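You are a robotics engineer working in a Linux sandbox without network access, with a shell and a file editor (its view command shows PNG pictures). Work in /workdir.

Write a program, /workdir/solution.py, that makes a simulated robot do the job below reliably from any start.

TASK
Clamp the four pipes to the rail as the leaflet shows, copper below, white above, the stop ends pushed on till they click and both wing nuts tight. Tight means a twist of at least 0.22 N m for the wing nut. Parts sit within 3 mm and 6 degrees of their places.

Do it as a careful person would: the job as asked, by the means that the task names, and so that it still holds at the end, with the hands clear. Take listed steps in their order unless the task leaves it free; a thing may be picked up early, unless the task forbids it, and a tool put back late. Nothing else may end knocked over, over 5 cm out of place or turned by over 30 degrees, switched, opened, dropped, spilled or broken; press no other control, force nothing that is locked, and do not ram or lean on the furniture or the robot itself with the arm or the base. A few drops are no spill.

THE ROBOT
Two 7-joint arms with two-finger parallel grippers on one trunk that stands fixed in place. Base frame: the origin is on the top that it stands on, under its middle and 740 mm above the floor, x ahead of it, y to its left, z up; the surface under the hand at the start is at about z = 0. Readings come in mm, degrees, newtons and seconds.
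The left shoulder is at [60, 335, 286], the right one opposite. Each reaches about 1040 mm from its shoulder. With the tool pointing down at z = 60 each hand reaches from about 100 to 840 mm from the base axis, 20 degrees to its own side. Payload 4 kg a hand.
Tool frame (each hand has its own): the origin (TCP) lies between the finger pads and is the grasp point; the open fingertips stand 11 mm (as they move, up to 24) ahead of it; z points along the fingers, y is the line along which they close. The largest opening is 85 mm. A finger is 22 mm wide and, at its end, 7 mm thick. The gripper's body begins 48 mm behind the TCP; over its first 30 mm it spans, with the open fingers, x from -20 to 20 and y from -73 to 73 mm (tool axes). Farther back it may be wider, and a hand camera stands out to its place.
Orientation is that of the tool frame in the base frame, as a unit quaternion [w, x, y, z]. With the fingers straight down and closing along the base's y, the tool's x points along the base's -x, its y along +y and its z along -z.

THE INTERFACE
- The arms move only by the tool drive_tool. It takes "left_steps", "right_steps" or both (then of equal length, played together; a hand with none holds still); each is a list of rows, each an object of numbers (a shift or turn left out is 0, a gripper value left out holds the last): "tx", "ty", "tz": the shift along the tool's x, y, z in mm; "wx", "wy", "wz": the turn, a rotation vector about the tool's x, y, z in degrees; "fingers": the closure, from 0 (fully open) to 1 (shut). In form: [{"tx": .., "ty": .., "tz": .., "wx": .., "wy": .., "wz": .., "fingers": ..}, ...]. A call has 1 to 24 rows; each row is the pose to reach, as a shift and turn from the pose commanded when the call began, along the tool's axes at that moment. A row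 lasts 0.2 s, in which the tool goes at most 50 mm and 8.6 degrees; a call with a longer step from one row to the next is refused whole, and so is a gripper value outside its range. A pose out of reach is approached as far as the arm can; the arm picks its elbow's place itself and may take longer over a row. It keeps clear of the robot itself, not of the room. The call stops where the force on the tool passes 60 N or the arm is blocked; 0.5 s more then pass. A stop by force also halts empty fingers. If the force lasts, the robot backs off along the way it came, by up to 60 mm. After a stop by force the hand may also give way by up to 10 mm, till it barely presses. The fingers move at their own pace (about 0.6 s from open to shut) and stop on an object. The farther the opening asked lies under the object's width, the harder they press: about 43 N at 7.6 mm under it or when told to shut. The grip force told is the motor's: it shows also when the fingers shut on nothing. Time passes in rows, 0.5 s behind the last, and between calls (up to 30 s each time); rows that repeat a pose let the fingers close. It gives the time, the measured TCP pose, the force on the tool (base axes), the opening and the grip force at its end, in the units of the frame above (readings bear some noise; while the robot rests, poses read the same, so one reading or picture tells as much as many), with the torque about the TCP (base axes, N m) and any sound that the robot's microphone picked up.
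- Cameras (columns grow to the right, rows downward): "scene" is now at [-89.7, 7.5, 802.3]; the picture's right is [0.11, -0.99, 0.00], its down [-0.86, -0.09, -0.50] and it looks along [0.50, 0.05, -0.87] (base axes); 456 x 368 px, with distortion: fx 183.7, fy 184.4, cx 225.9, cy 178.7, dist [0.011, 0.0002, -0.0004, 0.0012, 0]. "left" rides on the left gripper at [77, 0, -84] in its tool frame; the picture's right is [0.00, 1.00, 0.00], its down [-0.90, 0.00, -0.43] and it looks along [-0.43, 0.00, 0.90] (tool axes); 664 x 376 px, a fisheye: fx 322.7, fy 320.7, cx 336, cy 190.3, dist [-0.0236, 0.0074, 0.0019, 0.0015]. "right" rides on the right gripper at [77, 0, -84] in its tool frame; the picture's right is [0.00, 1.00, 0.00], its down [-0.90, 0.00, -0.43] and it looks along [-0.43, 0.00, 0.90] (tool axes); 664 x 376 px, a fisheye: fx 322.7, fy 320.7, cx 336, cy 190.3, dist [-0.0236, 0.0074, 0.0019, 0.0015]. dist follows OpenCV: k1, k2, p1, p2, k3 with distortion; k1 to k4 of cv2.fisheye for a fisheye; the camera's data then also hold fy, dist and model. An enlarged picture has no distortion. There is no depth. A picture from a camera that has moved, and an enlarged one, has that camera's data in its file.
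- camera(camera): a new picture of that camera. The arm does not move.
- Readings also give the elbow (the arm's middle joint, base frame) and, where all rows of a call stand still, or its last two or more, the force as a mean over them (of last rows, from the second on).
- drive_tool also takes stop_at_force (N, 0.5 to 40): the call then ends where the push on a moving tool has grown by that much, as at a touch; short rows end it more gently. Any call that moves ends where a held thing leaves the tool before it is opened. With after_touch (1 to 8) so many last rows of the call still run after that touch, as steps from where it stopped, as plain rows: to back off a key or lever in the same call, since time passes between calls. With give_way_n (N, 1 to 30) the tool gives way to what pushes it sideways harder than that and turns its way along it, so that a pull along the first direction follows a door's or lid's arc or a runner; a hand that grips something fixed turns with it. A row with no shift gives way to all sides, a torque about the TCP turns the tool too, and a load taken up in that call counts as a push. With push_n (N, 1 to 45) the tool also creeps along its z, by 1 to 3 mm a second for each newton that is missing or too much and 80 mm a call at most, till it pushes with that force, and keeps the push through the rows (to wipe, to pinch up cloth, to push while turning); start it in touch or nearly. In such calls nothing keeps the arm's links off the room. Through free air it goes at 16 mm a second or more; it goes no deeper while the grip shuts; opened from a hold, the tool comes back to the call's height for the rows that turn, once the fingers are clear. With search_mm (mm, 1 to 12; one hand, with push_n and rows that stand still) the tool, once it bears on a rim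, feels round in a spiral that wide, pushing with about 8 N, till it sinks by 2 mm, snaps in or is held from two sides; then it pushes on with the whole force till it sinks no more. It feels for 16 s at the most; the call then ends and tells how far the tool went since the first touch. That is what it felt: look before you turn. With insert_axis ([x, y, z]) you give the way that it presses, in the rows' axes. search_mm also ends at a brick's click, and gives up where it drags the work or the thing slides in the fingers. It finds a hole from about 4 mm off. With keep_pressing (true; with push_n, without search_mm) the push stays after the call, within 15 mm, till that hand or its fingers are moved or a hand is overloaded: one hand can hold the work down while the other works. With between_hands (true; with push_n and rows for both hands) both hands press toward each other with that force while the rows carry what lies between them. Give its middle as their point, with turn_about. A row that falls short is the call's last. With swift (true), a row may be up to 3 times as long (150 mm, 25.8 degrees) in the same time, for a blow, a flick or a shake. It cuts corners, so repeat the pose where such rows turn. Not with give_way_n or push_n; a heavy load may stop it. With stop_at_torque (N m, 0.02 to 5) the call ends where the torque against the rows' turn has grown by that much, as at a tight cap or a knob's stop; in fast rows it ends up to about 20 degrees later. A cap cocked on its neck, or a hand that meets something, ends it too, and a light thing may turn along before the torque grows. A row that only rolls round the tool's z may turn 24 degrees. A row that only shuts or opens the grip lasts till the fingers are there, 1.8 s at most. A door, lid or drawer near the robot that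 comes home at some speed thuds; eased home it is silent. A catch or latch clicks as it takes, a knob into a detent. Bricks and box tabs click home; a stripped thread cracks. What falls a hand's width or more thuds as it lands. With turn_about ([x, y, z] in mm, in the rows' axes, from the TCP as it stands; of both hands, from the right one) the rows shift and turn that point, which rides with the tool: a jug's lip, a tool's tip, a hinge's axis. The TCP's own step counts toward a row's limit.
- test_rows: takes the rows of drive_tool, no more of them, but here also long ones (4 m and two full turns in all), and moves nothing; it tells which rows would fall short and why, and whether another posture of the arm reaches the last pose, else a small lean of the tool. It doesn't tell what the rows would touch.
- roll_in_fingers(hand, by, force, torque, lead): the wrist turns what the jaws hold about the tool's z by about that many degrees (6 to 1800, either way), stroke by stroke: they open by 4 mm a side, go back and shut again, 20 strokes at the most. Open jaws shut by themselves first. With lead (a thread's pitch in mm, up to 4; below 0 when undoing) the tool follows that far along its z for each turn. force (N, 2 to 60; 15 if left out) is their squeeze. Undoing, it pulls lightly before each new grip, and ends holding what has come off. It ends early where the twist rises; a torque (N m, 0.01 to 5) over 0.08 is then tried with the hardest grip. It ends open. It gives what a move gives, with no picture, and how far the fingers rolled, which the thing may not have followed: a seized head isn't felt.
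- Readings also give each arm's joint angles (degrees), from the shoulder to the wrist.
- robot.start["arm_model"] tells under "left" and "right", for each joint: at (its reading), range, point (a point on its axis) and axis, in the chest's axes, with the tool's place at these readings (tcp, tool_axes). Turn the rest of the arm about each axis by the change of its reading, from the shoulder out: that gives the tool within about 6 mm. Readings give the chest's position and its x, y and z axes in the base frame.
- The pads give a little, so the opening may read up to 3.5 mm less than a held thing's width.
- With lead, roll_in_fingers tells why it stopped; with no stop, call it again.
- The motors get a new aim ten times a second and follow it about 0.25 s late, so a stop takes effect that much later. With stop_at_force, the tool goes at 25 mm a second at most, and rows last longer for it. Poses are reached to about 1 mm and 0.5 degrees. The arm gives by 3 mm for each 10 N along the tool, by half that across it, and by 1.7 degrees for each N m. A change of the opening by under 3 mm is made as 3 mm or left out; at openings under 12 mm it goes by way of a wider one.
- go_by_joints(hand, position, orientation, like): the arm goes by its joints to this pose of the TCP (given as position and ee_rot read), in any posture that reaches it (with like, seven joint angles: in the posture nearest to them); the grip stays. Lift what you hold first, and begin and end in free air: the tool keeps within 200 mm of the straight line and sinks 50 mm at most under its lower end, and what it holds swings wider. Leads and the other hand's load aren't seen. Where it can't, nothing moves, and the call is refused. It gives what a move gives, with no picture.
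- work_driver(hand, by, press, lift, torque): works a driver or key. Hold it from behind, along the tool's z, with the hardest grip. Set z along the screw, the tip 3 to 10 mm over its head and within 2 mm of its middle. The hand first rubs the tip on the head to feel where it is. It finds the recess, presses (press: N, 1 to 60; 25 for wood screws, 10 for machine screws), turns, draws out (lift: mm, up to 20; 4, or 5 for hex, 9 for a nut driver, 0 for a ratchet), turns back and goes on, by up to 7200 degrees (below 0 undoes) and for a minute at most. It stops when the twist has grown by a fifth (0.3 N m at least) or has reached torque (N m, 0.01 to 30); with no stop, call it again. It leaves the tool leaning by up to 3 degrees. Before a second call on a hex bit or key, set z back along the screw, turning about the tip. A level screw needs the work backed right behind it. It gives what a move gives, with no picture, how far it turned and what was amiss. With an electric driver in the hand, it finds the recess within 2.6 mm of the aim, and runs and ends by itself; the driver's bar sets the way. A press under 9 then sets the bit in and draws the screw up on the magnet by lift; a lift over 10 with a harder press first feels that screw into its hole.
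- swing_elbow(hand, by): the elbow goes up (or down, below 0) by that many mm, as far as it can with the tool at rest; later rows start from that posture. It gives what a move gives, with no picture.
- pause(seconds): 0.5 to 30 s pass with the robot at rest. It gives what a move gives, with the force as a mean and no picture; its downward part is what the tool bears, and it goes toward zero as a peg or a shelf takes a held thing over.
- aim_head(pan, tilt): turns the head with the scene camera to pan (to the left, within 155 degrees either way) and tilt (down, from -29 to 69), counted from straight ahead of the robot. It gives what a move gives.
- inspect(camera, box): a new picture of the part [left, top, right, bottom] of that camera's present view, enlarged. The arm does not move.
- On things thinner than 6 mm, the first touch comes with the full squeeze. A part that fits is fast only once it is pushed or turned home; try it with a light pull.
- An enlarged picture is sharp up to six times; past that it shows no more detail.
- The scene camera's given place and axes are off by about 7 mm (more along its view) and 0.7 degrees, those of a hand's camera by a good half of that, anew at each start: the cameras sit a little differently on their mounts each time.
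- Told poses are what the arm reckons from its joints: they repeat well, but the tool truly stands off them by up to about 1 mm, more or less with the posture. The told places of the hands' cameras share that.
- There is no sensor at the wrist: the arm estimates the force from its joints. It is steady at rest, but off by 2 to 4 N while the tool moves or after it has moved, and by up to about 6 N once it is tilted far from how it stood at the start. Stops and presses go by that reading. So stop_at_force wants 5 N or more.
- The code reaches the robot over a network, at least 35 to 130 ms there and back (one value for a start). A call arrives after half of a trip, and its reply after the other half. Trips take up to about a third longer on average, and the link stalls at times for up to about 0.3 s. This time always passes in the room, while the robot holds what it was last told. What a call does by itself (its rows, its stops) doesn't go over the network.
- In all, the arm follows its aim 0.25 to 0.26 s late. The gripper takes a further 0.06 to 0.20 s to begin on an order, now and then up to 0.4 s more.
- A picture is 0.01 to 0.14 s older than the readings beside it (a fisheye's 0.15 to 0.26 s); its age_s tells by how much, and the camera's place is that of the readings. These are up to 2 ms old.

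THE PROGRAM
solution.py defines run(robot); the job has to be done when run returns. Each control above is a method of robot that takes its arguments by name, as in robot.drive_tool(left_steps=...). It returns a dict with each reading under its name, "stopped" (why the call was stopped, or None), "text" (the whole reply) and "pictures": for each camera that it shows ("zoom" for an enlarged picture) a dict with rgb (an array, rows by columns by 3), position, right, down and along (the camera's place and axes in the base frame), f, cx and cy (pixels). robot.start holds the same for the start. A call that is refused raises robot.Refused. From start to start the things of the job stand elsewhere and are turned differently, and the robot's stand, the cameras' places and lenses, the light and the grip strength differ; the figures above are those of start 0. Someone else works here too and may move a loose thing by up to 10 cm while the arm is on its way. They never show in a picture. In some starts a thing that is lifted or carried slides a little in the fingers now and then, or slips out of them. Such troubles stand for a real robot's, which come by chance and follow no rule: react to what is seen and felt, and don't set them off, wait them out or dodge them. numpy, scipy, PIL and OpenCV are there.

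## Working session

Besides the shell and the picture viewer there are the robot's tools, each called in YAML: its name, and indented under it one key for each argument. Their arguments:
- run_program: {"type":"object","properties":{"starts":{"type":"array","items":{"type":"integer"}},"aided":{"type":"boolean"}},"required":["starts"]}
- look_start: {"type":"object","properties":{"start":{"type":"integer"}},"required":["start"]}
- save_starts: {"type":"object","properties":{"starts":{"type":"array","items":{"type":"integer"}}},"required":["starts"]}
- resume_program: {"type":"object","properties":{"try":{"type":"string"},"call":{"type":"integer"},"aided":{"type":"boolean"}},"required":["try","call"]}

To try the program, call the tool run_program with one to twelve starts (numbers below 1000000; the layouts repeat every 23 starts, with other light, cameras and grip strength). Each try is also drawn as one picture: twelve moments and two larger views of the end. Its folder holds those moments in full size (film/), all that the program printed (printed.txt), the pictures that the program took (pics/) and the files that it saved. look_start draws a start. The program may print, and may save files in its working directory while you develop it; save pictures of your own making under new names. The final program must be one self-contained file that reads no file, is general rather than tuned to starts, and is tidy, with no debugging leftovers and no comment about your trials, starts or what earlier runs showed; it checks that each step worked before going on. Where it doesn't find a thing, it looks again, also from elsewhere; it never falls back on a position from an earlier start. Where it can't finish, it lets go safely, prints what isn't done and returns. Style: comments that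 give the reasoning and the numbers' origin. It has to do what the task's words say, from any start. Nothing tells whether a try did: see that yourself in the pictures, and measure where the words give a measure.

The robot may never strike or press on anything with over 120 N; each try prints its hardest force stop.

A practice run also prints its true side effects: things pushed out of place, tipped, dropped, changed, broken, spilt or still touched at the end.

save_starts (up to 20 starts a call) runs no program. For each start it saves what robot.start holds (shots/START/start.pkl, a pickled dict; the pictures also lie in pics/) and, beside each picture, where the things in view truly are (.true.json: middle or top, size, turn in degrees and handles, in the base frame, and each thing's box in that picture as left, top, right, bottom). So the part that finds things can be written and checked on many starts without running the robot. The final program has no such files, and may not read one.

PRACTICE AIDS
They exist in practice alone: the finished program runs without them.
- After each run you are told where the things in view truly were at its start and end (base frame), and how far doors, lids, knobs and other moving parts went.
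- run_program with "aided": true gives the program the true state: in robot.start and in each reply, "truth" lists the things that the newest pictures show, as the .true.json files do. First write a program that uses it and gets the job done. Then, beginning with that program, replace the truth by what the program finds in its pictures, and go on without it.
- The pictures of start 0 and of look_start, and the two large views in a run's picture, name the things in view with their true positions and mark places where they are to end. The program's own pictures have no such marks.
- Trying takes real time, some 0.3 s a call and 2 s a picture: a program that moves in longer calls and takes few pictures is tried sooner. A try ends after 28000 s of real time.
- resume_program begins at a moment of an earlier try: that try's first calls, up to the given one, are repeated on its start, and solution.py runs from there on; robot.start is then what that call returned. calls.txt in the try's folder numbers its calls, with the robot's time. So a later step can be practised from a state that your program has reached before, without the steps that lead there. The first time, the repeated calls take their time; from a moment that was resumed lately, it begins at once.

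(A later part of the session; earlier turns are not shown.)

```bash
cd /workdir && cat src/a_head.py src/b_models.py
```

```text
"""Clamp four pipes to the rail, in the ten steps of the leaflet.

Each hand camera is first calibrated on the rail. Loose parts are found by colour and
outline, and measured by fitting the edges of their models to enlarged pictures. A part
that lies the wrong way up is turned in quarter turns on the table before it is fitted.
Every step is checked by touch, sound or sight, and tried again if it went wrong.

Units are mm, degrees and newtons. A pose is a 4 x 4 matrix in the base frame.
"""
import contextlib
import copy
import functools
import itertools
from collections import namedtuple

import cv2
import numpy as np
from scipy.ndimage import gaussian_filter
from scipy.optimize import least_squares
from scipy.spatial.transform import Rotation


class Setback(Exception):
    """A step went wrong in a way that another try may mend."""


class OutOfReach(Setback):
    """An arm has no way to a pose; it hasn't moved."""


class Hopeless(Exception):
    """A step can't be done."""


# ---------------------------------------------------------------------------- geometry

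X, Y, Z = np.eye(3)


def pose(position=(0, 0, 0), turn=(0, 0, 0)):
    """A pose from a position and either a rotation vector or a rotation matrix."""
    result = np.eye(4)
    result[:3, 3] = position
    result[:3, :3] = turn if np.ndim(turn) == 2 else Rotation.from_rotvec(turn, degrees=True).as_matrix()
    return result


def shift(x=0.0, y=0.0, z=0.0):
    return pose((x, y, z))


def spin(axis, angle):
    return pose(turn=axis * float(angle))


def inverse(frame):
    return pose(-frame[:3, :3].T @ frame[:3, 3], frame[:3, :3].T)


def apply(frame, points):
    return np.asarray(points, float) @ frame[:3, :3].T + frame[:3, 3]


def twist(frame):
    """The six numbers of a pose: its shift and its rotation vector."""
    return np.r_[frame[:3, 3], Rotation.from_matrix(frame[:3, :3]).as_rotvec(degrees=True)]


def untwist(numbers):
    return pose(numbers[:3], numbers[3:])


def blend(start, end, share):
    """The pose that lies the given share of the way from one pose to another."""
    return start @ untwist(share * twist(inverse(start) @ end))


def level(frame):
    """The pose with the same origin and heading whose z points straight up."""
    return pose(frame[:3, 3], Z * (heading(frame[:3, 0]) if abs(frame[2, 0]) < 0.7 else heading(frame[:3, 1])))


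def gap(first, second):
    """The distance and the angle between two poses."""
    numbers = twist(inverse(first) @ second)
    return np.linalg.norm(numbers[:3]), np.linalg.norm(numbers[3:])


def heading(vector):
    return np.degrees(np.arctan2(vector[1], vector[0]))


def wrap(angle, period=360):
    return (angle + period / 2) % period - period / 2


def unit(vectors):
    return vectors / np.maximum(np.linalg.norm(vectors, axis=-1, keepdims=True), 1e-9)


def grid(*axes):
    """Every combination of the values given for each axis, one a row."""
    return np.stack(np.meshgrid(*axes, indexing="ij"), -1).reshape(-1, len(axes)).astype(float)


def span(limit, step):
    return np.arange(-limit, limit + step / 2, step)


# ------------------------------------------------------------------------------ models

def line_samples(start, end, spacing):
    """Points and tangents along an edge; its very ends belong to two edges and are left out."""
    count = max(1, round(np.linalg.norm(end - start) / spacing))
    shares = (np.arange(count)[:, None] + 0.5) / count
    return np.c_[start + shares * (end - start), np.tile(unit(end - start), (count, 1))]


def circle_samples(radius, height, spacing):
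    angles = np.linspace(0, 2 * np.pi, max(12, round(2 * np.pi * radius / spacing)), endpoint=False)
    cos, sin = np.cos(angles), np.sin(angles)
    return np.c_[radius * cos, radius * sin, 0 * cos + height, -sin, cos, 0 * cos]


def moved_samples(frame, samples):
    return np.c_[apply(frame, samples[:, :3]), samples[:, 3:] @ frame[:3, :3].T]


class Solid:
    """A body that lies between the corners `low` and `high` of its own frame."""

    def __init__(self, low, high, frame):
        self.low, self.high, self.frame = np.array(low, float), np.array(high, float), frame

    def overshoot(self, points):
        return np.maximum(self.low - points, points - self.high)

    def distance(self, points):
        """How far the points lie outside the bounds; negative inside."""
        overshoot = self.overshoot(points)
        return np.linalg.norm(np.maximum(overshoot, 0), axis=1) + np.minimum(overshoot.max(1), 0)

    def skin(self, spacing):
        points = grid(*[np.linspace(a, b, int((b - a) / spacing) + 2) for a, b in zip(self.low, self.high)])
        return points[((points == self.low) | (points == self.high)).any(1)]


class Prism(Solid):
    """An outline in the xy plane of a frame, drawn out along z."""

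    def __init__(self, outline, bottom, top, frame=np.eye(4)):
        self.outline = np.array(outline, float)
        super().__init__([*self.outline.min(0), bottom], [*self.outline.max(0), top], frame)

    def loops(self):
        return [np.c_[self.outline, np.full(len(self.outline), z)] for z in (self.low[2], self.high[2])]

    def contains(self, points):
        """Even-odd rule: a ray along x from an inner point crosses the outline an odd number of times."""
        x, y = points[..., 0], points[..., 1]
        inside = np.zeros(x.shape, bool)
        for (x0, y0), (x1, y1) in zip(self.outline, np.roll(self.outline, 1, 0)):
            if y0 != y1:
                inside ^= ((y0 > y) != (y1 > y)) & (x < x0 + (y - y0) * (x1 - x0) / (y1 - y0))
        return inside

    def edges(self, eye, spacing):
        return self.creases(spacing)

    @functools.lru_cache(None)
    def creases(self, spacing):
        bottom, top = self.loops()
        sides = unit(np.roll(self.outline, -1, 0) - self.outline)
        sharp = (sides * np.roll(sides, 1, 0)).sum(1) < np.cos(np.radians(30))
        lines = [pair for loop in (bottom, top) for pair in zip(loop, np.roll(loop, -1, 0))]
        lines += zip(bottom[sharp], top[sharp])
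        return np.vstack([line_samples(start, end, spacing) for start, end in lines])


class Lathe(Solid):
    """A round body about the z axis of a frame, from pairs of height and radius."""

    def __init__(self, profile, frame=np.eye(4)):
        self.profile = np.array(profile, float)
        self.radius = self.profile[:, 1].max()
        super().__init__([-self.radius, -self.radius, profile[0][0]], [self.radius, self.radius, profile[-1][0]], frame)

    def overshoot(self, points):
        return np.c_[np.hypot(points[:, 0], points[:, 1]) - self.radius, super().overshoot(points)[:, 2]]

    def skin(self, spacing):
        points = super().skin(spacing)
        points[:, :2] /= np.maximum(np.hypot(points[:, :1], points[:, 1:2]) / self.radius, 1)
        return points

    def loops(self):
        return [circle_samples(radius, height, radius / 3)[:, :3] for height, radius in self.profile]

    def contains(self, points):
        return np.hypot(points[..., 0], points[..., 1]) < np.interp(points[..., 2], *self.profile.T) - 0.2

    def edges(self, eye, spacing):
        """The circles of the profile, and the lines where the view grazes its straight stretches."""
        found = [circle_samples(radius, height, spacing) for height, radius in self.profile]
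        distance = np.hypot(eye[0], eye[1])
        for (z0, r0), (z1, r1) in zip(self.profile, self.profile[1:]):
            if r0 == r1 and distance > r0:
                for side in (-1, 1):
                    angle = np.arctan2(eye[1], eye[0]) + side * np.arccos(r0 / distance)
                    foot = r0 * np.array([np.cos(angle), np.sin(angle), 0])
                    found.append(line_samples(foot + z0 * Z, foot + z1 * Z, spacing))
        return np.vstack(found)


def rectangle(x0, x1, y0, y1):
    return [(x0, y0), (x1, y0), (x1, y1), (x0, y1)]


def block(x0, x1, y0, y1, z0, z1, frame=np.eye(4)):
    return Prism(rectangle(x0, x1, y0, y1), z0, z1, frame)


def post(radius, bottom, top, frame=np.eye(4)):
    return Lathe([(bottom, radius), (top, radius)], frame)


class Model:
    """Solids, and marks on them (holes, printed lines) as points with tangents."""

    def __init__(self, solids, marks=(), spacing=2.0):
        self.solids, self.marks, self.spacing = solids, list(marks), spacing
        self.corners = [apply(solid.frame, np.vstack(solid.loops())) for solid in solids]
        self.points = np.vstack(self.corners)
        self.radius = np.linalg.norm(self.points, axis=1).max()

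    def skins(self):
        """Points on each solid's surface, closer together on small solids, which get into tight places."""
        return [apply(solid.frame, solid.skin(max(5, np.median(solid.high - solid.low) / 7))) for solid in self.solids]

    def core(self):
        """Some 80 points spread through the solids."""
        points = np.random.default_rng(0).uniform(self.points.min(0), self.points.max(0), (4000, 3))
        inside = np.zeros(len(points), bool)
        for solid in self.solids:
            local = apply(inverse(solid.frame), points)
            inside |= (solid.distance(local) < 0) & solid.contains(local)
        return points[inside][:80]

    def edges(self, eye):
        return np.vstack(self.marks + [
            moved_samples(solid.frame, solid.edges(apply(inverse(solid.frame), eye), self.spacing))
            for solid in self.solids])

    def hides(self, points, eye):
        """Which points the solids hide from the eye: each ray is probed where it crosses a solid's bounds."""
        hidden = np.zeros(len(points), bool)
        for solid in self.solids:
            back = inverse(solid.frame)
            origins = apply(back, points)
            rays = apply(back, eye) - origins
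            rays[np.abs(rays) < 1e-9] = 1e-9
            # The bounds are drawn in a little, so that a solid doesn't hide its own edges.
            bounds = np.stack([solid.low + 0.15 - origins, solid.high - 0.15 - origins]) / rays
            enter = np.maximum(bounds.min(0).max(1), 0.6 / np.linalg.norm(rays, axis=1))
            leave = np.minimum(bounds.max(0).min(1), 1)
            hit = np.flatnonzero((enter < leave) & ~hidden)
            if len(hit):
                shares = enter[hit, None] + (leave - enter)[hit, None] * np.linspace(0.02, 0.98, 16)
                hidden[hit] = solid.contains(origins[hit, None] + shares[..., None] * rays[hit, None]).any(1)
        return hidden


class Body(namedtuple("Body", "model pose")):
    """A model in its place."""

    @property
    def points(self):
        return apply(self.pose, np.vstack(self.model.skins))


AMPLE = 30.0    # a clearance beyond this is not told apart from it


def clearance(points, bodies):
    """The least distance from the points to the bodies."""
    least = AMPLE
    for model, place in bodies:
        near = points[np.linalg.norm(points - place[:3, 3], axis=1) < model.radius + AMPLE]
        if len(near):
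            least = min(least, *[solid.distance(apply(inverse(place @ solid.frame), near)).min()
                                 for solid in model.solids])
    return least


# ------------------------------------------------------------------------------- parts

# Sizes were measured in calibrated close-ups. A part's frame lies in its middle, with x along its
# length and z up. The rail's frame has x along its arrow and lies on the table under the plate's
# middle; the leaflet's view from above centres the pipes on it.
STUD_X, STUD_TOP, CHANNEL_Z = 85.0, 118.0, 22.0
PIPE_Y, PIPE_RADIUS, PIPE_END = 25.0, 11.0, 140.0
UPRIGHT = spin(X, 90)       # for an outline that is drawn in x and z
ALONG_X = spin(Y, 90)       # for a round body about x
LABEL = np.array([(x, y, 6.0) for x, y in rectangle(5, 55, -67, -37)])
WING = np.array([(7.5, -7), (11.6, -6.3), (20.6, 3), (20.5, 11.2), (14, 12.7), (7.2, 2.7)])


def grooved_side(height):
    """One long side of a clamp's outline, with a half-round groove for each pipe."""
    angles = np.radians(np.linspace(0, 180, 9))
    grooves = [(x + PIPE_RADIUS * np.cos(a), height - PIPE_RADIUS * np.sin(a))
               for x in (PIPE_Y, -PIPE_Y) for a in angles]
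    return np.array([(47, height)] + grooves + [(-47, height)])


def plate_model(outline):
    """A clamp or a cover: 30 mm wide, with a hole for the stud."""
    prism = Prism(outline, -15, 15, UPRIGHT)
    return Model([prism], [circle_samples(4.6, z, 1.2) for z in (prism.low[1], prism.high[1])])


def rail_model():
    lip = np.array([(19, 6), (19, 26.3), (17.3, 26.3), (15.8, CHANNEL_Z)])
    solids = [block(-125, 125, -70, 70, 0, 6)]
    for x in (-STUD_X, STUD_X):
        solids.append(Prism(np.r_[lip, lip[::-1] * (-1, 1)], -60, 60, shift(x) @ UPRIGHT))
        solids.append(Lathe([(CHANNEL_Z, 4), (STUD_TOP - 1, 4), (STUD_TOP, 3.1)], shift(x)))
    return Model(solids, [line_samples(a, b, 1.5) for a, b in zip(LABEL, np.roll(LABEL, 1, 0))], 3.0)


class Kind:
    """What is known of one sort of thing.

    rests: the ways in which it can lie, as pairs of a turn and the height of what it lies on.
    twins: the turns that leave it looking the same.
    widths: its width along each of its axes on which the fingers may close.
    dips: how far below its middle the fingertips may reach when it is gripped to be fitted.
    offsets: where along it it may be gripped for that.
    yellow: the corners of a yellow patch, which tells its ends apart.
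    """

    def __init__(self, name, colour, model, rests, twins=(), widths=None, dips=(0,), offsets=(0,),
                 yellow=None, is_round=False):
        self.name, self.model, self.twins = name, model, [np.eye(4), *twins]
        self.colours = (colour,) if yellow is None else (colour, "yellow")
        self.rests = [shift(z=floor - apply(turn, model.points)[:, 2].min()) @ turn for turn, floor in rests]
        self.widths, self.dips, self.offsets, self.yellow, self.is_round = widths, dips, offsets, yellow, is_round


FLAT, ON_SIDE, ON_END = np.eye(4), spin(X, 90), spin(Y, 90)
OVER, ABOUT = spin(X, 180), spin(Z, 180)
RACK_TOP = 14.0     # the wooden rack under the pipes and the batten under the covers
# A pipe's long sides tell little of its height or of where it ends, so its rings get the more points.
PIPE_MODEL = Model([Lathe([(-PIPE_END, 12.6), (-126, 12.6), (-124, 13.3), (-110.5, 13.3)], ALONG_X),
                    post(PIPE_RADIUS, -110.5, PIPE_END, ALONG_X)],
                   [moved_samples(ALONG_X, circle_samples(radius, x, 1.0))
                    for x, radius in ((-PIPE_END, 12.6), (-110.5, 13.3), (118, PIPE_RADIUS), (PIPE_END, PIPE_RADIUS))], 5.0)

RAIL = Kind("rail", "grey", rail_model(), [(FLAT, 0)], yellow=LABEL)
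GREEN = Kind("green clamp half", "green", plate_model(np.r_[grooved_side(10), [(-47, -10), (47, -10)]]),
             [(FLAT, 0), (OVER, 0), (ON_SIDE, 0), (ON_END, 0)], [ABOUT], {1: 30, 2: 20}, (3,), (0, -33, 33))
BLACK = Kind("black clamp", "dark", plate_model(np.r_[grooved_side(22), -grooved_side(22)]),
             [(FLAT, 0), (ON_SIDE, 0), (ON_END, 0)], [ABOUT, OVER, ABOUT @ OVER], {1: 30, 2: 44}, (0,),
             (0, -33, 33))
# A cover is 4 mm thick. Beside the batten the fingers can reach past it, which holds it more surely.
COVER = Kind("cover", "light", plate_model(rectangle(-45, 45, -2, 2)),
             [(FLAT, RACK_TOP), (FLAT, 0)], [ABOUT, OVER, ABOUT @ OVER], {1: 30}, (7, 1.5), (0, -31, 31))
COPPER, WHITE = (
    Kind(name, colour, PIPE_MODEL, [(FLAT, RACK_TOP - 2.3), (spin(Y, 0.55), 0)], [], {1: 22}, (11,), (0, 15, -15, 30, -30),
         yellow=PIPE_MODEL.corners[0], is_round=True)
    for name, colour in (("copper pipe", "copper"), ("white pipe", "light")))
# A stop end's marks are its mouth, the two edges of its blue ring and a groove near its closed end.
STOP_END = Kind("stop end", "grey",
                Model([Lathe([(-14, 15), (11, 15), (14, 12)], ALONG_X)],
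                      [moved_samples(ALONG_X, circle_samples(radius, x, 1.5))
                       for x, radius in ((-14, 11.4), (-12.5, 15), (-10, 15), (8, 15))], 1.5),
                [(spin(Y, -90), 0), (FLAT, 0), (ON_END, 0)], [OVER], {1: 30}, (11,), is_round=True)
# A nut's middle is that of a grip along its axis, in which one finger lies between the wings.
NUT = Kind("wing nut", "grey",
           Model([post(8.85, -8.3, 2.7)] + [Prism(WING * (side, 1), -1.9, 1.9, UPRIGHT) for side in (-1, 1)],
                 [circle_samples(4.3, 2.7, 1.2)], 1.2),
           [(ON_SIDE, 0), (FLAT, 0), (OVER, 0)], [ABOUT], {0: 42, 1: 18, 2: 17}, (5.3,))
SMALL = (STOP_END, NUT)


def on_studs(kind, height, turn=FLAT):
    return [(kind, shift(x, 0, height) @ spin(Z, 90) @ turn) for x in (-STUD_X, STUD_X)]


def in_grooves(kind, height, x=0.0):
    return [(kind, shift(x, y, height)) for y in (-PIPE_Y, PIPE_Y)]


# The leaflet's order, with each part's goal in the rail's frame. The heights are those of the parts
# stacked on the channels' floor; a stop end goes 22 mm onto its pipe.
STEPS = (on_studs(GREEN, 32) + in_grooves(COPPER, 42) + in_grooves(STOP_END, 42, 132) + on_studs(BLACK, 64)
         + in_grooves(WHITE, 86) + in_grooves(STOP_END, 86, 132) + on_studs(GREEN, 96, OVER) + on_studs(COVER, 108)
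         + on_studs(NUT, 118.3))
```

```bash
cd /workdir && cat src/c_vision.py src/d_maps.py
```

```text
# ------------------------------------------------------------------------------ vision

class Picture:
    """A picture with its camera's pose (x right, y down, z along the view) and lens."""

    def __init__(self, data, correction=np.eye(4)):
        self.rgb = data["rgb"]
        axes = np.c_[data["right"], data["down"], data["along"]]
        self.told = pose(data["position"], Rotation.from_matrix(axes).as_matrix())
        self.frame = self.told @ correction
        self.focal = np.array([data["f"], data.get("fy", data["f"])])
        self.centre = np.array([data["cx"], data["cy"]]) - 0.5     # told from the corner, not the middle, of a pixel
        self.fisheye = data["dist"] if data.get("model") == "fisheye" else None
        self.blurs = {}

    def corrected(self, correction):
        picture = copy.copy(self)
        picture.frame = self.told @ correction
        return picture

    @property
    def eye(self):
        return self.frame[:3, 3]

    def project(self, points, frame=None):
        local = apply(inverse(self.frame if frame is None else frame), points)
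        if self.fisheye is None:
            return local[..., :2] / np.maximum(local[..., 2:], 1) * self.focal + self.centre
        radius = np.maximum(np.linalg.norm(local[..., :2], axis=-1, keepdims=True), 1e-9)
        angle = np.arctan2(radius, local[..., 2:])
        bent = angle * (1 + sum(k * angle ** (2 * i + 2) for i, k in enumerate(self.fisheye)))
        return local[..., :2] / radius * bent * self.focal + self.centre

    def shows(self, pixels, margin=3):
        return ((pixels > margin) & (pixels < np.array(self.rgb.shape[1::-1]) - 1 - margin)).all(-1)

    def pixels_per_mm(self, point):
        return self.focal[0] / np.linalg.norm(point - self.eye)

    def blurred(self, blur):
        if blur not in self.blurs:
            self.blurs[blur] = cv2.GaussianBlur(self.rgb.astype(np.float32), (0, 0), blur)
        return self.blurs[blur]


def tones(colours):
    """Log brightness and two log colour ratios. Logs make edges in the dark count, and the
    ratios weigh double because shadows and highlights hardly change them."""
    return np.log(colours + 20) @ np.float32([[1 / 3, 2, 0], [1 / 3, -2, 2], [1 / 3, 0, -2]])


def sample(image, pixels):
    pixels = pixels.astype(np.float32)
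    return cv2.remap(image, pixels[..., 0], pixels[..., 1], cv2.INTER_LINEAR, borderMode=cv2.BORDER_REPLICATE)


def visible_edges(picture, model, frame, screens):
    """The model's edge points that the picture should show, with the edges' normals in it.
    Screens are pairs of a model and its pose that may stand in front."""
    samples = model.edges(apply(inverse(frame), picture.eye))
    points = apply(frame, samples[:, :3])
    pixels = picture.project(points)
    along = picture.project(apply(frame, samples[:, :3] + 0.1 * samples[:, 3:])) - pixels
    # An edge that points at the camera has no direction in the picture.
    keep = picture.shows(pixels) & (np.linalg.norm(along, axis=1) > 0.03 * picture.pixels_per_mm(frame[:3, 3]))
    for other, place in [(model, frame)] + list(screens):
        back = inverse(place)
        keep[keep] = ~other.hides(apply(back, points[keep]), apply(back, picture.eye))
    return samples[keep, :3], unit(along[keep] @ [[0, 1], [-1, 0]])


EDGE_CONTRAST = 0.06    # tone step per pixel of a clear edge; the wood's grain stays under a third of it


def edge_offsets(picture, pixels, normals, reach):
    """For each point, the distance along its normal to the most likely edge, and that edge's clearness."""
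    steps = np.arange(-np.ceil(reach) - 2, np.ceil(reach) + 3)
    lines = pixels[:, None] + steps[:, None] * normals[:, None]
    sideways = normals[:, None] @ [[0, -1], [1, 0]]
    profiles = sum(sample(picture.blurred(0.8), lines + k * sideways) for k in (-1.5, 0, 1.5)) / 3
    slope, rise = (np.linalg.norm(values[:, 2:] - values[:, :-2], axis=2) / 2 for values in (tones(profiles), profiles))
    before, here, after = slope[:, :-2], slope[:, 1:-1], slope[:, 2:]
    merit = np.sqrt(here) * ((here >= before) & (here > after)) * np.exp(-(steps[2:-2] / reach) ** 2)
    rows, best = np.arange(len(pixels)), merit.argmax(1)
    clearness = np.clip(1.5 * here[rows, best] / EDGE_CONTRAST - 0.5, 0, 1) * (merit[rows, best] > 0)
    # Logs draw a blurred edge toward its dark side, so its exact place is the peak of the plain slope.
    before, here, after = (np.log(rise[rows, best + k] + 0.1) for k in range(3))
    fraction = (before - after) / np.minimum(2 * (before + after - 2 * here), -0.1)
    return steps[2:-2][best] + np.clip(fraction, -1.5, 1.5), clearness * picture.shows(pixels)


FIXED = 0.001           # the slack of what may not change


class Fit:
    """A model's pose, fitted to the edges in a picture.

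    The pose may differ from the guess by a shift and turn in the axes of `about`; `slack` gives
    the spread expected of each of these six numbers. If `trials` lists such differences, the fit
    begins at the best of them. `support` is the share of the visible edges that were found;
    `merit` also counts how many they are, so as to choose among ways in which a thing may lie.
    """

    def __init__(self, picture, model, guess, about, slack, screens=(), trials=None):
        self.picture, self.about, self.local = picture, about, inverse(about) @ guess
        self.change, self.pose, self.support, self.merit = np.zeros(6), guess, 0.0, -np.inf
        self.points, self.normals = visible_edges(picture, model, guess, screens)
        self.scale = picture.pixels_per_mm(guess[:3, 3])
        if trials is not None and len(self.points) >= 12:
            self.change = self.best_trial(trials, np.array(slack, float))
        for reach in (2.5, 1.5, 0.8):
            self.points, self.normals = visible_edges(picture, model, self.placed(self.change), screens)
            if len(self.points) < 12:
                return
            for _ in range(3):
                self.improve(max(reach * self.scale, 2.0), np.array(slack, float))
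        self.pose = self.placed(self.change)
        pixels = self.pixels(self.change)
        tolerance = max(0.5 * self.scale, 1.2)
        offsets, clearness = edge_offsets(picture, pixels, self.normals, 1.5 * tolerance)
        self.found = pixels + offsets[:, None] * self.normals
        self.weights = clearness * (np.abs(offsets) < tolerance)
        self.support, self.merit = self.weights.mean(), (self.weights - 0.6).sum()

    def placed(self, change):
        return self.about @ untwist(change) @ self.local

    def pixels(self, change):
        return self.picture.project(apply(self.placed(change), self.points))

    def best_trial(self, trials, slack):
        """The trial whose edges lie on the most contrast, seen blurred by about the trials' spacing."""
        blur = max(round(0.7 * self.scale), 1)
        image = self.picture.blurred(blur)
        stride = max(1, len(self.points) // 200)
        points, normals = apply(self.local, self.points[::stride]), self.normals[::stride]
        turns = Rotation.from_rotvec(trials[:, 3:], degrees=True).as_matrix()
        pixels = self.picture.project(apply(self.about, points @ turns.transpose(0, 2, 1) + trials[:, None, :3]))
        steps = tones(sample(image, pixels + blur * normals)) - tones(sample(image, pixels - blur * normals))
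        contrast = np.tanh(np.linalg.norm(steps, axis=2) / (5 * EDGE_CONTRAST)) * self.picture.shows(pixels)
        return trials[np.argmax(contrast.mean(1) - 0.003 * ((trials / slack) ** 2).sum(1))]

    def improve(self, reach, slack):
        """One robust Gauss-Newton step toward the edges found within reach."""
        pixels = self.pixels(self.change)
        offsets, clearness = edge_offsets(self.picture, pixels, self.normals, reach)
        slopes = np.stack([((self.pixels(self.change + 0.01 * row) - pixels) * self.normals).sum(1) / 0.01
                           for row in np.eye(6)], 1)
        weights = clearness / (1 + (offsets / (0.35 * reach)) ** 2) / (0.5 * self.scale) ** 2
        normal = slopes.T @ (weights[:, None] * slopes) + np.diag(slack ** -2)
        self.change = self.change + np.linalg.solve(normal, slopes.T @ (weights * offsets) - self.change / slack ** 2)


def calibrate(fits, rail):
    """A hand camera's offset from its told pose, and the rail's pose as this arm reckons it,
    from free fits of the rail in pictures taken from several sides."""
    def unpack(numbers):
        return untwist(numbers[:6]), pose(rail[:3, 3] * (1, 1, 0) + numbers[6:9], Z * (heading(rail[:3, 0]) + numbers[9]))

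    def misfit(numbers):
        correction, place = unpack(numbers)
        # The spreads are those given for the camera's mount and for the arm's reckoning.
        parts = [numbers[:3] / 4, numbers[3:6] / 0.5, numbers[8:9] / 0.3, numbers[10:] / 0.25]
        for fit, error in zip(fits, numbers[10:].reshape(-1, 3)):
            camera = shift(*error) @ fit.picture.told @ correction
            pixels = fit.picture.project(apply(place, fit.points), camera)
            parts.append(((pixels - fit.found) * fit.normals).sum(1) * fit.weights / 1.5)
        return np.concatenate(parts)

    return unpack(least_squares(misfit, np.zeros(10 + 3 * len(fits))).x)


# ------------------------------------------------------------- finding things on the table

CELL = 1.5                                  # mm; about a pixel of a survey picture
MAP_CORNER = np.array([-300.0, -700.0])     # the map covers all that the hands can reach
GROUND = grid(np.arange(-700, 700, CELL), np.arange(-300, 1000, CELL), [0])[:, [1, 0, 2]].reshape(934, -1, 3)


def to_cells(points):
    return (np.asarray(points)[..., :2] - MAP_CORNER) / CELL


def disc(radius):
    return cv2.getStructuringElement(cv2.MORPH_ELLIPSE, (2 * round(radius / CELL) + 1,) * 2)


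def largest_outline(mask):
    outlines = cv2.findContours(mask.astype(np.uint8), cv2.RETR_EXTERNAL, cv2.CHAIN_APPROX_SIMPLE)[0]
    return cv2.convexHull(max(outlines, key=cv2.contourArea)) if outlines else None


def halo(points, margin, count=48):
    """Points spread evenly along a loop that runs round the given ones at a margin."""
    angles = np.linspace(0, 2 * np.pi, 25)
    ways = np.c_[np.cos(angles), np.sin(angles)]
    loop = points[(points @ ways.T).argmax(0)] + margin * ways
    lengths = np.r_[0, np.cumsum(np.linalg.norm(np.diff(loop, axis=0), axis=1))]
    stations = np.linspace(0, lengths[-1], count, endpoint=False)
    return np.c_[np.interp(stations, lengths, loop[:, 0]), np.interp(stations, lengths, loop[:, 1])]


def sort_colours(picture, pixels):
    """For each colour, which of an array of places in the picture show it."""
    logs = np.log(picture.blurred(0.6) + 8)
    shades = np.dstack([logs.mean(2), -np.diff(logs, axis=2)])
    # The wood's own colour takes out the cast of the light and the camera. Against it, grey lies
    # at -0.19 in log red over green and at -0.38 in log green over blue.
    woody = cv2.inRange(shades, (4.2, 0.1, 0.25), (6, 0.45, 0.8)) > 0
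    wood = np.median(shades[woody], axis=0) if woody.any() else np.float32([4.9, 0.21, 0.39])
    light, red, warm = sample(shades - wood, pixels).transpose(2, 0, 1)
    green = (red < -0.25) & (red - warm / 2 < -0.18)
    grey = (0.19 * red + 0.38 * warm < -0.09) & ~green
    return {"wood": (np.abs(red) < 0.12) & (warm > -0.15) & (warm < 0.25) & (light > -0.9), "green": green,
            "grey": grey & (light > -1.3), "dark": (grey | (light < -1.6)) & ~green & (light < -0.2),
            "light": grey & (light > -0.45), "copper": red > 0.25, "yellow": (warm > 0.3) & (np.abs(red) < 0.25)}


class View:
    """A wide picture, laid flat on the table's plane and sorted into colours."""

    def __init__(self, picture, screens):
        self.picture, self.eye = picture, picture.eye
        pixels = picture.project(GROUND)
        # The fisheye's rim is dark, and flatter than 53 degrees things hide each other.
        self.open = (picture.shows(pixels) & (np.linalg.norm(pixels - picture.centre, axis=2) < 330)
                     & (np.linalg.norm(GROUND[..., :2] - self.eye[:2], axis=2) < 1.3 * self.eye[2])).astype(np.uint8)
        for body in screens:
            self.cover(body)
        self.colours = sort_colours(picture, pixels)

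    def flat(self, points):
        """The cells in front of which the camera sees these points."""
        heights = self.eye[2] - points[:, 2:]
        return to_cells(self.eye[:2] + (points[:, :2] - self.eye[:2]) * self.eye[2] / heights)

    def cover(self, body, margin=4):
        """Leave out what a known body hides."""
        for skin in body.model.skins:
            points = apply(body.pose, skin)
            points = points[points[:, 2] < self.eye[2] - 25]
            if len(points):
                outline = cv2.convexHull(self.flat(points).round().astype(np.int32))
                cv2.fillConvexPoly(self.open, outline, 0)
                cv2.polylines(self.open, [outline], True, 0, round(2 * margin / CELL))

    def share(self, *colours):
        return (np.any([self.colours[colour] for colour in colours], axis=0) & (self.open > 0)).astype(np.float32)

    def filled(self, body, share):
        """The mean of a share over a body's outline."""
        return sample(share, self.flat(apply(body.pose, body.model.core))[None]).mean()

    def seeds(self, colour, region):
        """The middles of the colour's blobs: where it is denser than round about."""
        share = self.share(colour) * region
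        density = cv2.GaussianBlur(share, (0, 0), 9 / CELL) - 0.5 * cv2.blur(share, (round(90 / CELL),) * 2)
        peaks = density == cv2.dilate(density, np.ones((round(32 / CELL),) * 2, np.uint8))
        return np.argwhere((density > 0.2) & peaks)[:, ::-1] * CELL + MAP_CORNER

    def match(self, kind, rest, seed, share, yellow):
        """The pose near a seed in which a thing's outline is best filled with its colour, and free of
        it outside; and the difference of the two shares, as a score. A rough search leads a fine one."""
        marked = kind.yellow is not None
        anchor = kind.yellow.mean(0) if marked else np.zeros(3)
        rest = shift(*-apply(rest, anchor)[:2]) @ rest
        spot = seed + (self.eye[:2] - seed) * apply(rest, anchor)[2] / self.eye[2]
        reach = 10 if marked else 0.6 * kind.model.radius
        step = min(30, np.degrees(12 / np.linalg.norm(apply(rest, kind.model.points)[:, :2], axis=1).max()))
        yaws = np.arange(0, 360 if marked else 180, step)
        for shifts in (grid(*[span(reach, reach / 4)] * 2), grid(*[span(reach / 4, reach / 12)] * 2)):
            def mean(image, cells):
                return sample(image, cells + shifts[:, None] / CELL).mean(1)

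            scores = []
            for yaw in yaws:
                place = pose([*spot, 0], Z * yaw) @ rest
                scores.append(mean(share, self.flat(apply(place, kind.model.core)))
                              - mean(share, halo(self.flat(apply(place, kind.model.points)), 4 / CELL)))
                if marked:
                    scores[-1] *= np.minimum(2 * mean(yellow, self.flat(apply(place, (kind.yellow + anchor) / 2))), 1)
            best = np.unravel_index(np.argmax(scores), np.shape(scores))
            spot, yaw = spot + shifts[best[1]], yaws[best[0]]
            yaws = yaw + span(step / 2, step / 4)
        return np.max(scores), pose([*spot, 0], Z * yaw) @ rest

    def find(self, kinds, region, least=0.42):
        """The things of these kinds in the region, best first; each hides its place from the later ones."""
        matches, found = [], []
        for kind in kinds:
            shares = self.share(*kind.colours), self.share("yellow")
            for seed in self.seeds(kind.colours[-1], region):
                rests = [self.match(kind, kind.rests[0], seed, *shares)]
                if least / 2 < rests[0][0]:
                    rests += [self.match(kind, rest, seed, *shares) for rest in kind.rests[1:]]
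                best = max(score for score, _ in rests)
                if best > least:
                    matches.append((best, kind, [place for score, place in rests if score > 0.75 * best]))
        for score, kind, guesses in sorted(matches, key=lambda match: -match[0]):
            if self.filled(Body(kind.model, guesses[0]), self.share(*kind.colours)) > 0.5:
                # From afar, heights are hard to tell, so the likeliest one stands if it fits at all.
                fit = best_fit(self.picture, kind, [guess for guess in guesses if abs(guess - guesses[0])[2, 3] < 0.5])
                if fit.support < 0.55:
                    fit = best_fit(self.picture, kind, guesses)
                found.append(Part(kind, fit.pose, score * fit.support, guesses))
                self.cover(found[-1].body)
        return found


class Part:
    """A thing on the table; `trust` says from 0 to 1 how well it has been recognised, and
    `guesses` are other ways in which it may lie. A stray part has fallen, and may lie anyhow."""

    def __init__(self, kind, place, trust=1.0, guesses=(), stray=False):
        self.kind, self.pose, self.trust, self.guesses, self.stray = kind, place, trust, list(guesses), stray

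    @property
    def body(self):
        return Body(self.kind.model, self.pose)

    @property
    def core(self):
        return apply(self.pose, self.kind.model.core)

    def overlaps(self, other):
        """Whether, seen from above, a third of either part lies on the other."""
        near = np.linalg.norm((self.core[:, None] - other.core)[..., :2], axis=2) < 6
        return max(near.any(0).mean(), near.any(1).mean()) > 1 / 3


def best_fit(picture, kind, guesses, screens=(), reach=4):
    """The best fit of a thing that rests on something level. An outline hardly tells its ends apart,
    nor a small thing's sides, so the guesses are also tried turned round."""
    turn, fits = min(np.degrees(reach / kind.model.radius), 16), []
    yaws = range(0, 360, 90) if kind in SMALL else (0,) if kind.yellow is not None else (0, 180)
    for guess, yaw in itertools.product(guesses, yaws):
        place = pose(guess[:3, 3], spin(Z, yaw)[:3, :3] @ guess[:3, :3])
        # A nut on its side may roll by 20 degrees, till a wing meets the table.
        rolls = np.degrees(np.arcsin(place[2, 0])) + span(20, 20) if kind is NUT and abs(place[2, 2]) < 0.5 else [0]
        trials = grid(span(reach, 1.3), span(reach, 1.3), [0], [0], rolls, span(turn, turn / 2))
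        fits.append(Fit(picture, kind.model, place, level(place),
                        [reach, reach, FIXED, FIXED, np.ptp(rolls) / 2 + FIXED, 2 * turn], screens, trials))
    # The first guess is the likeliest, and another has to beat it clearly.
    return max(fits, key=lambda fit: fit.merit + (0.06 * len(fit.points) if fit in fits[:len(yaws)] else 0))
```

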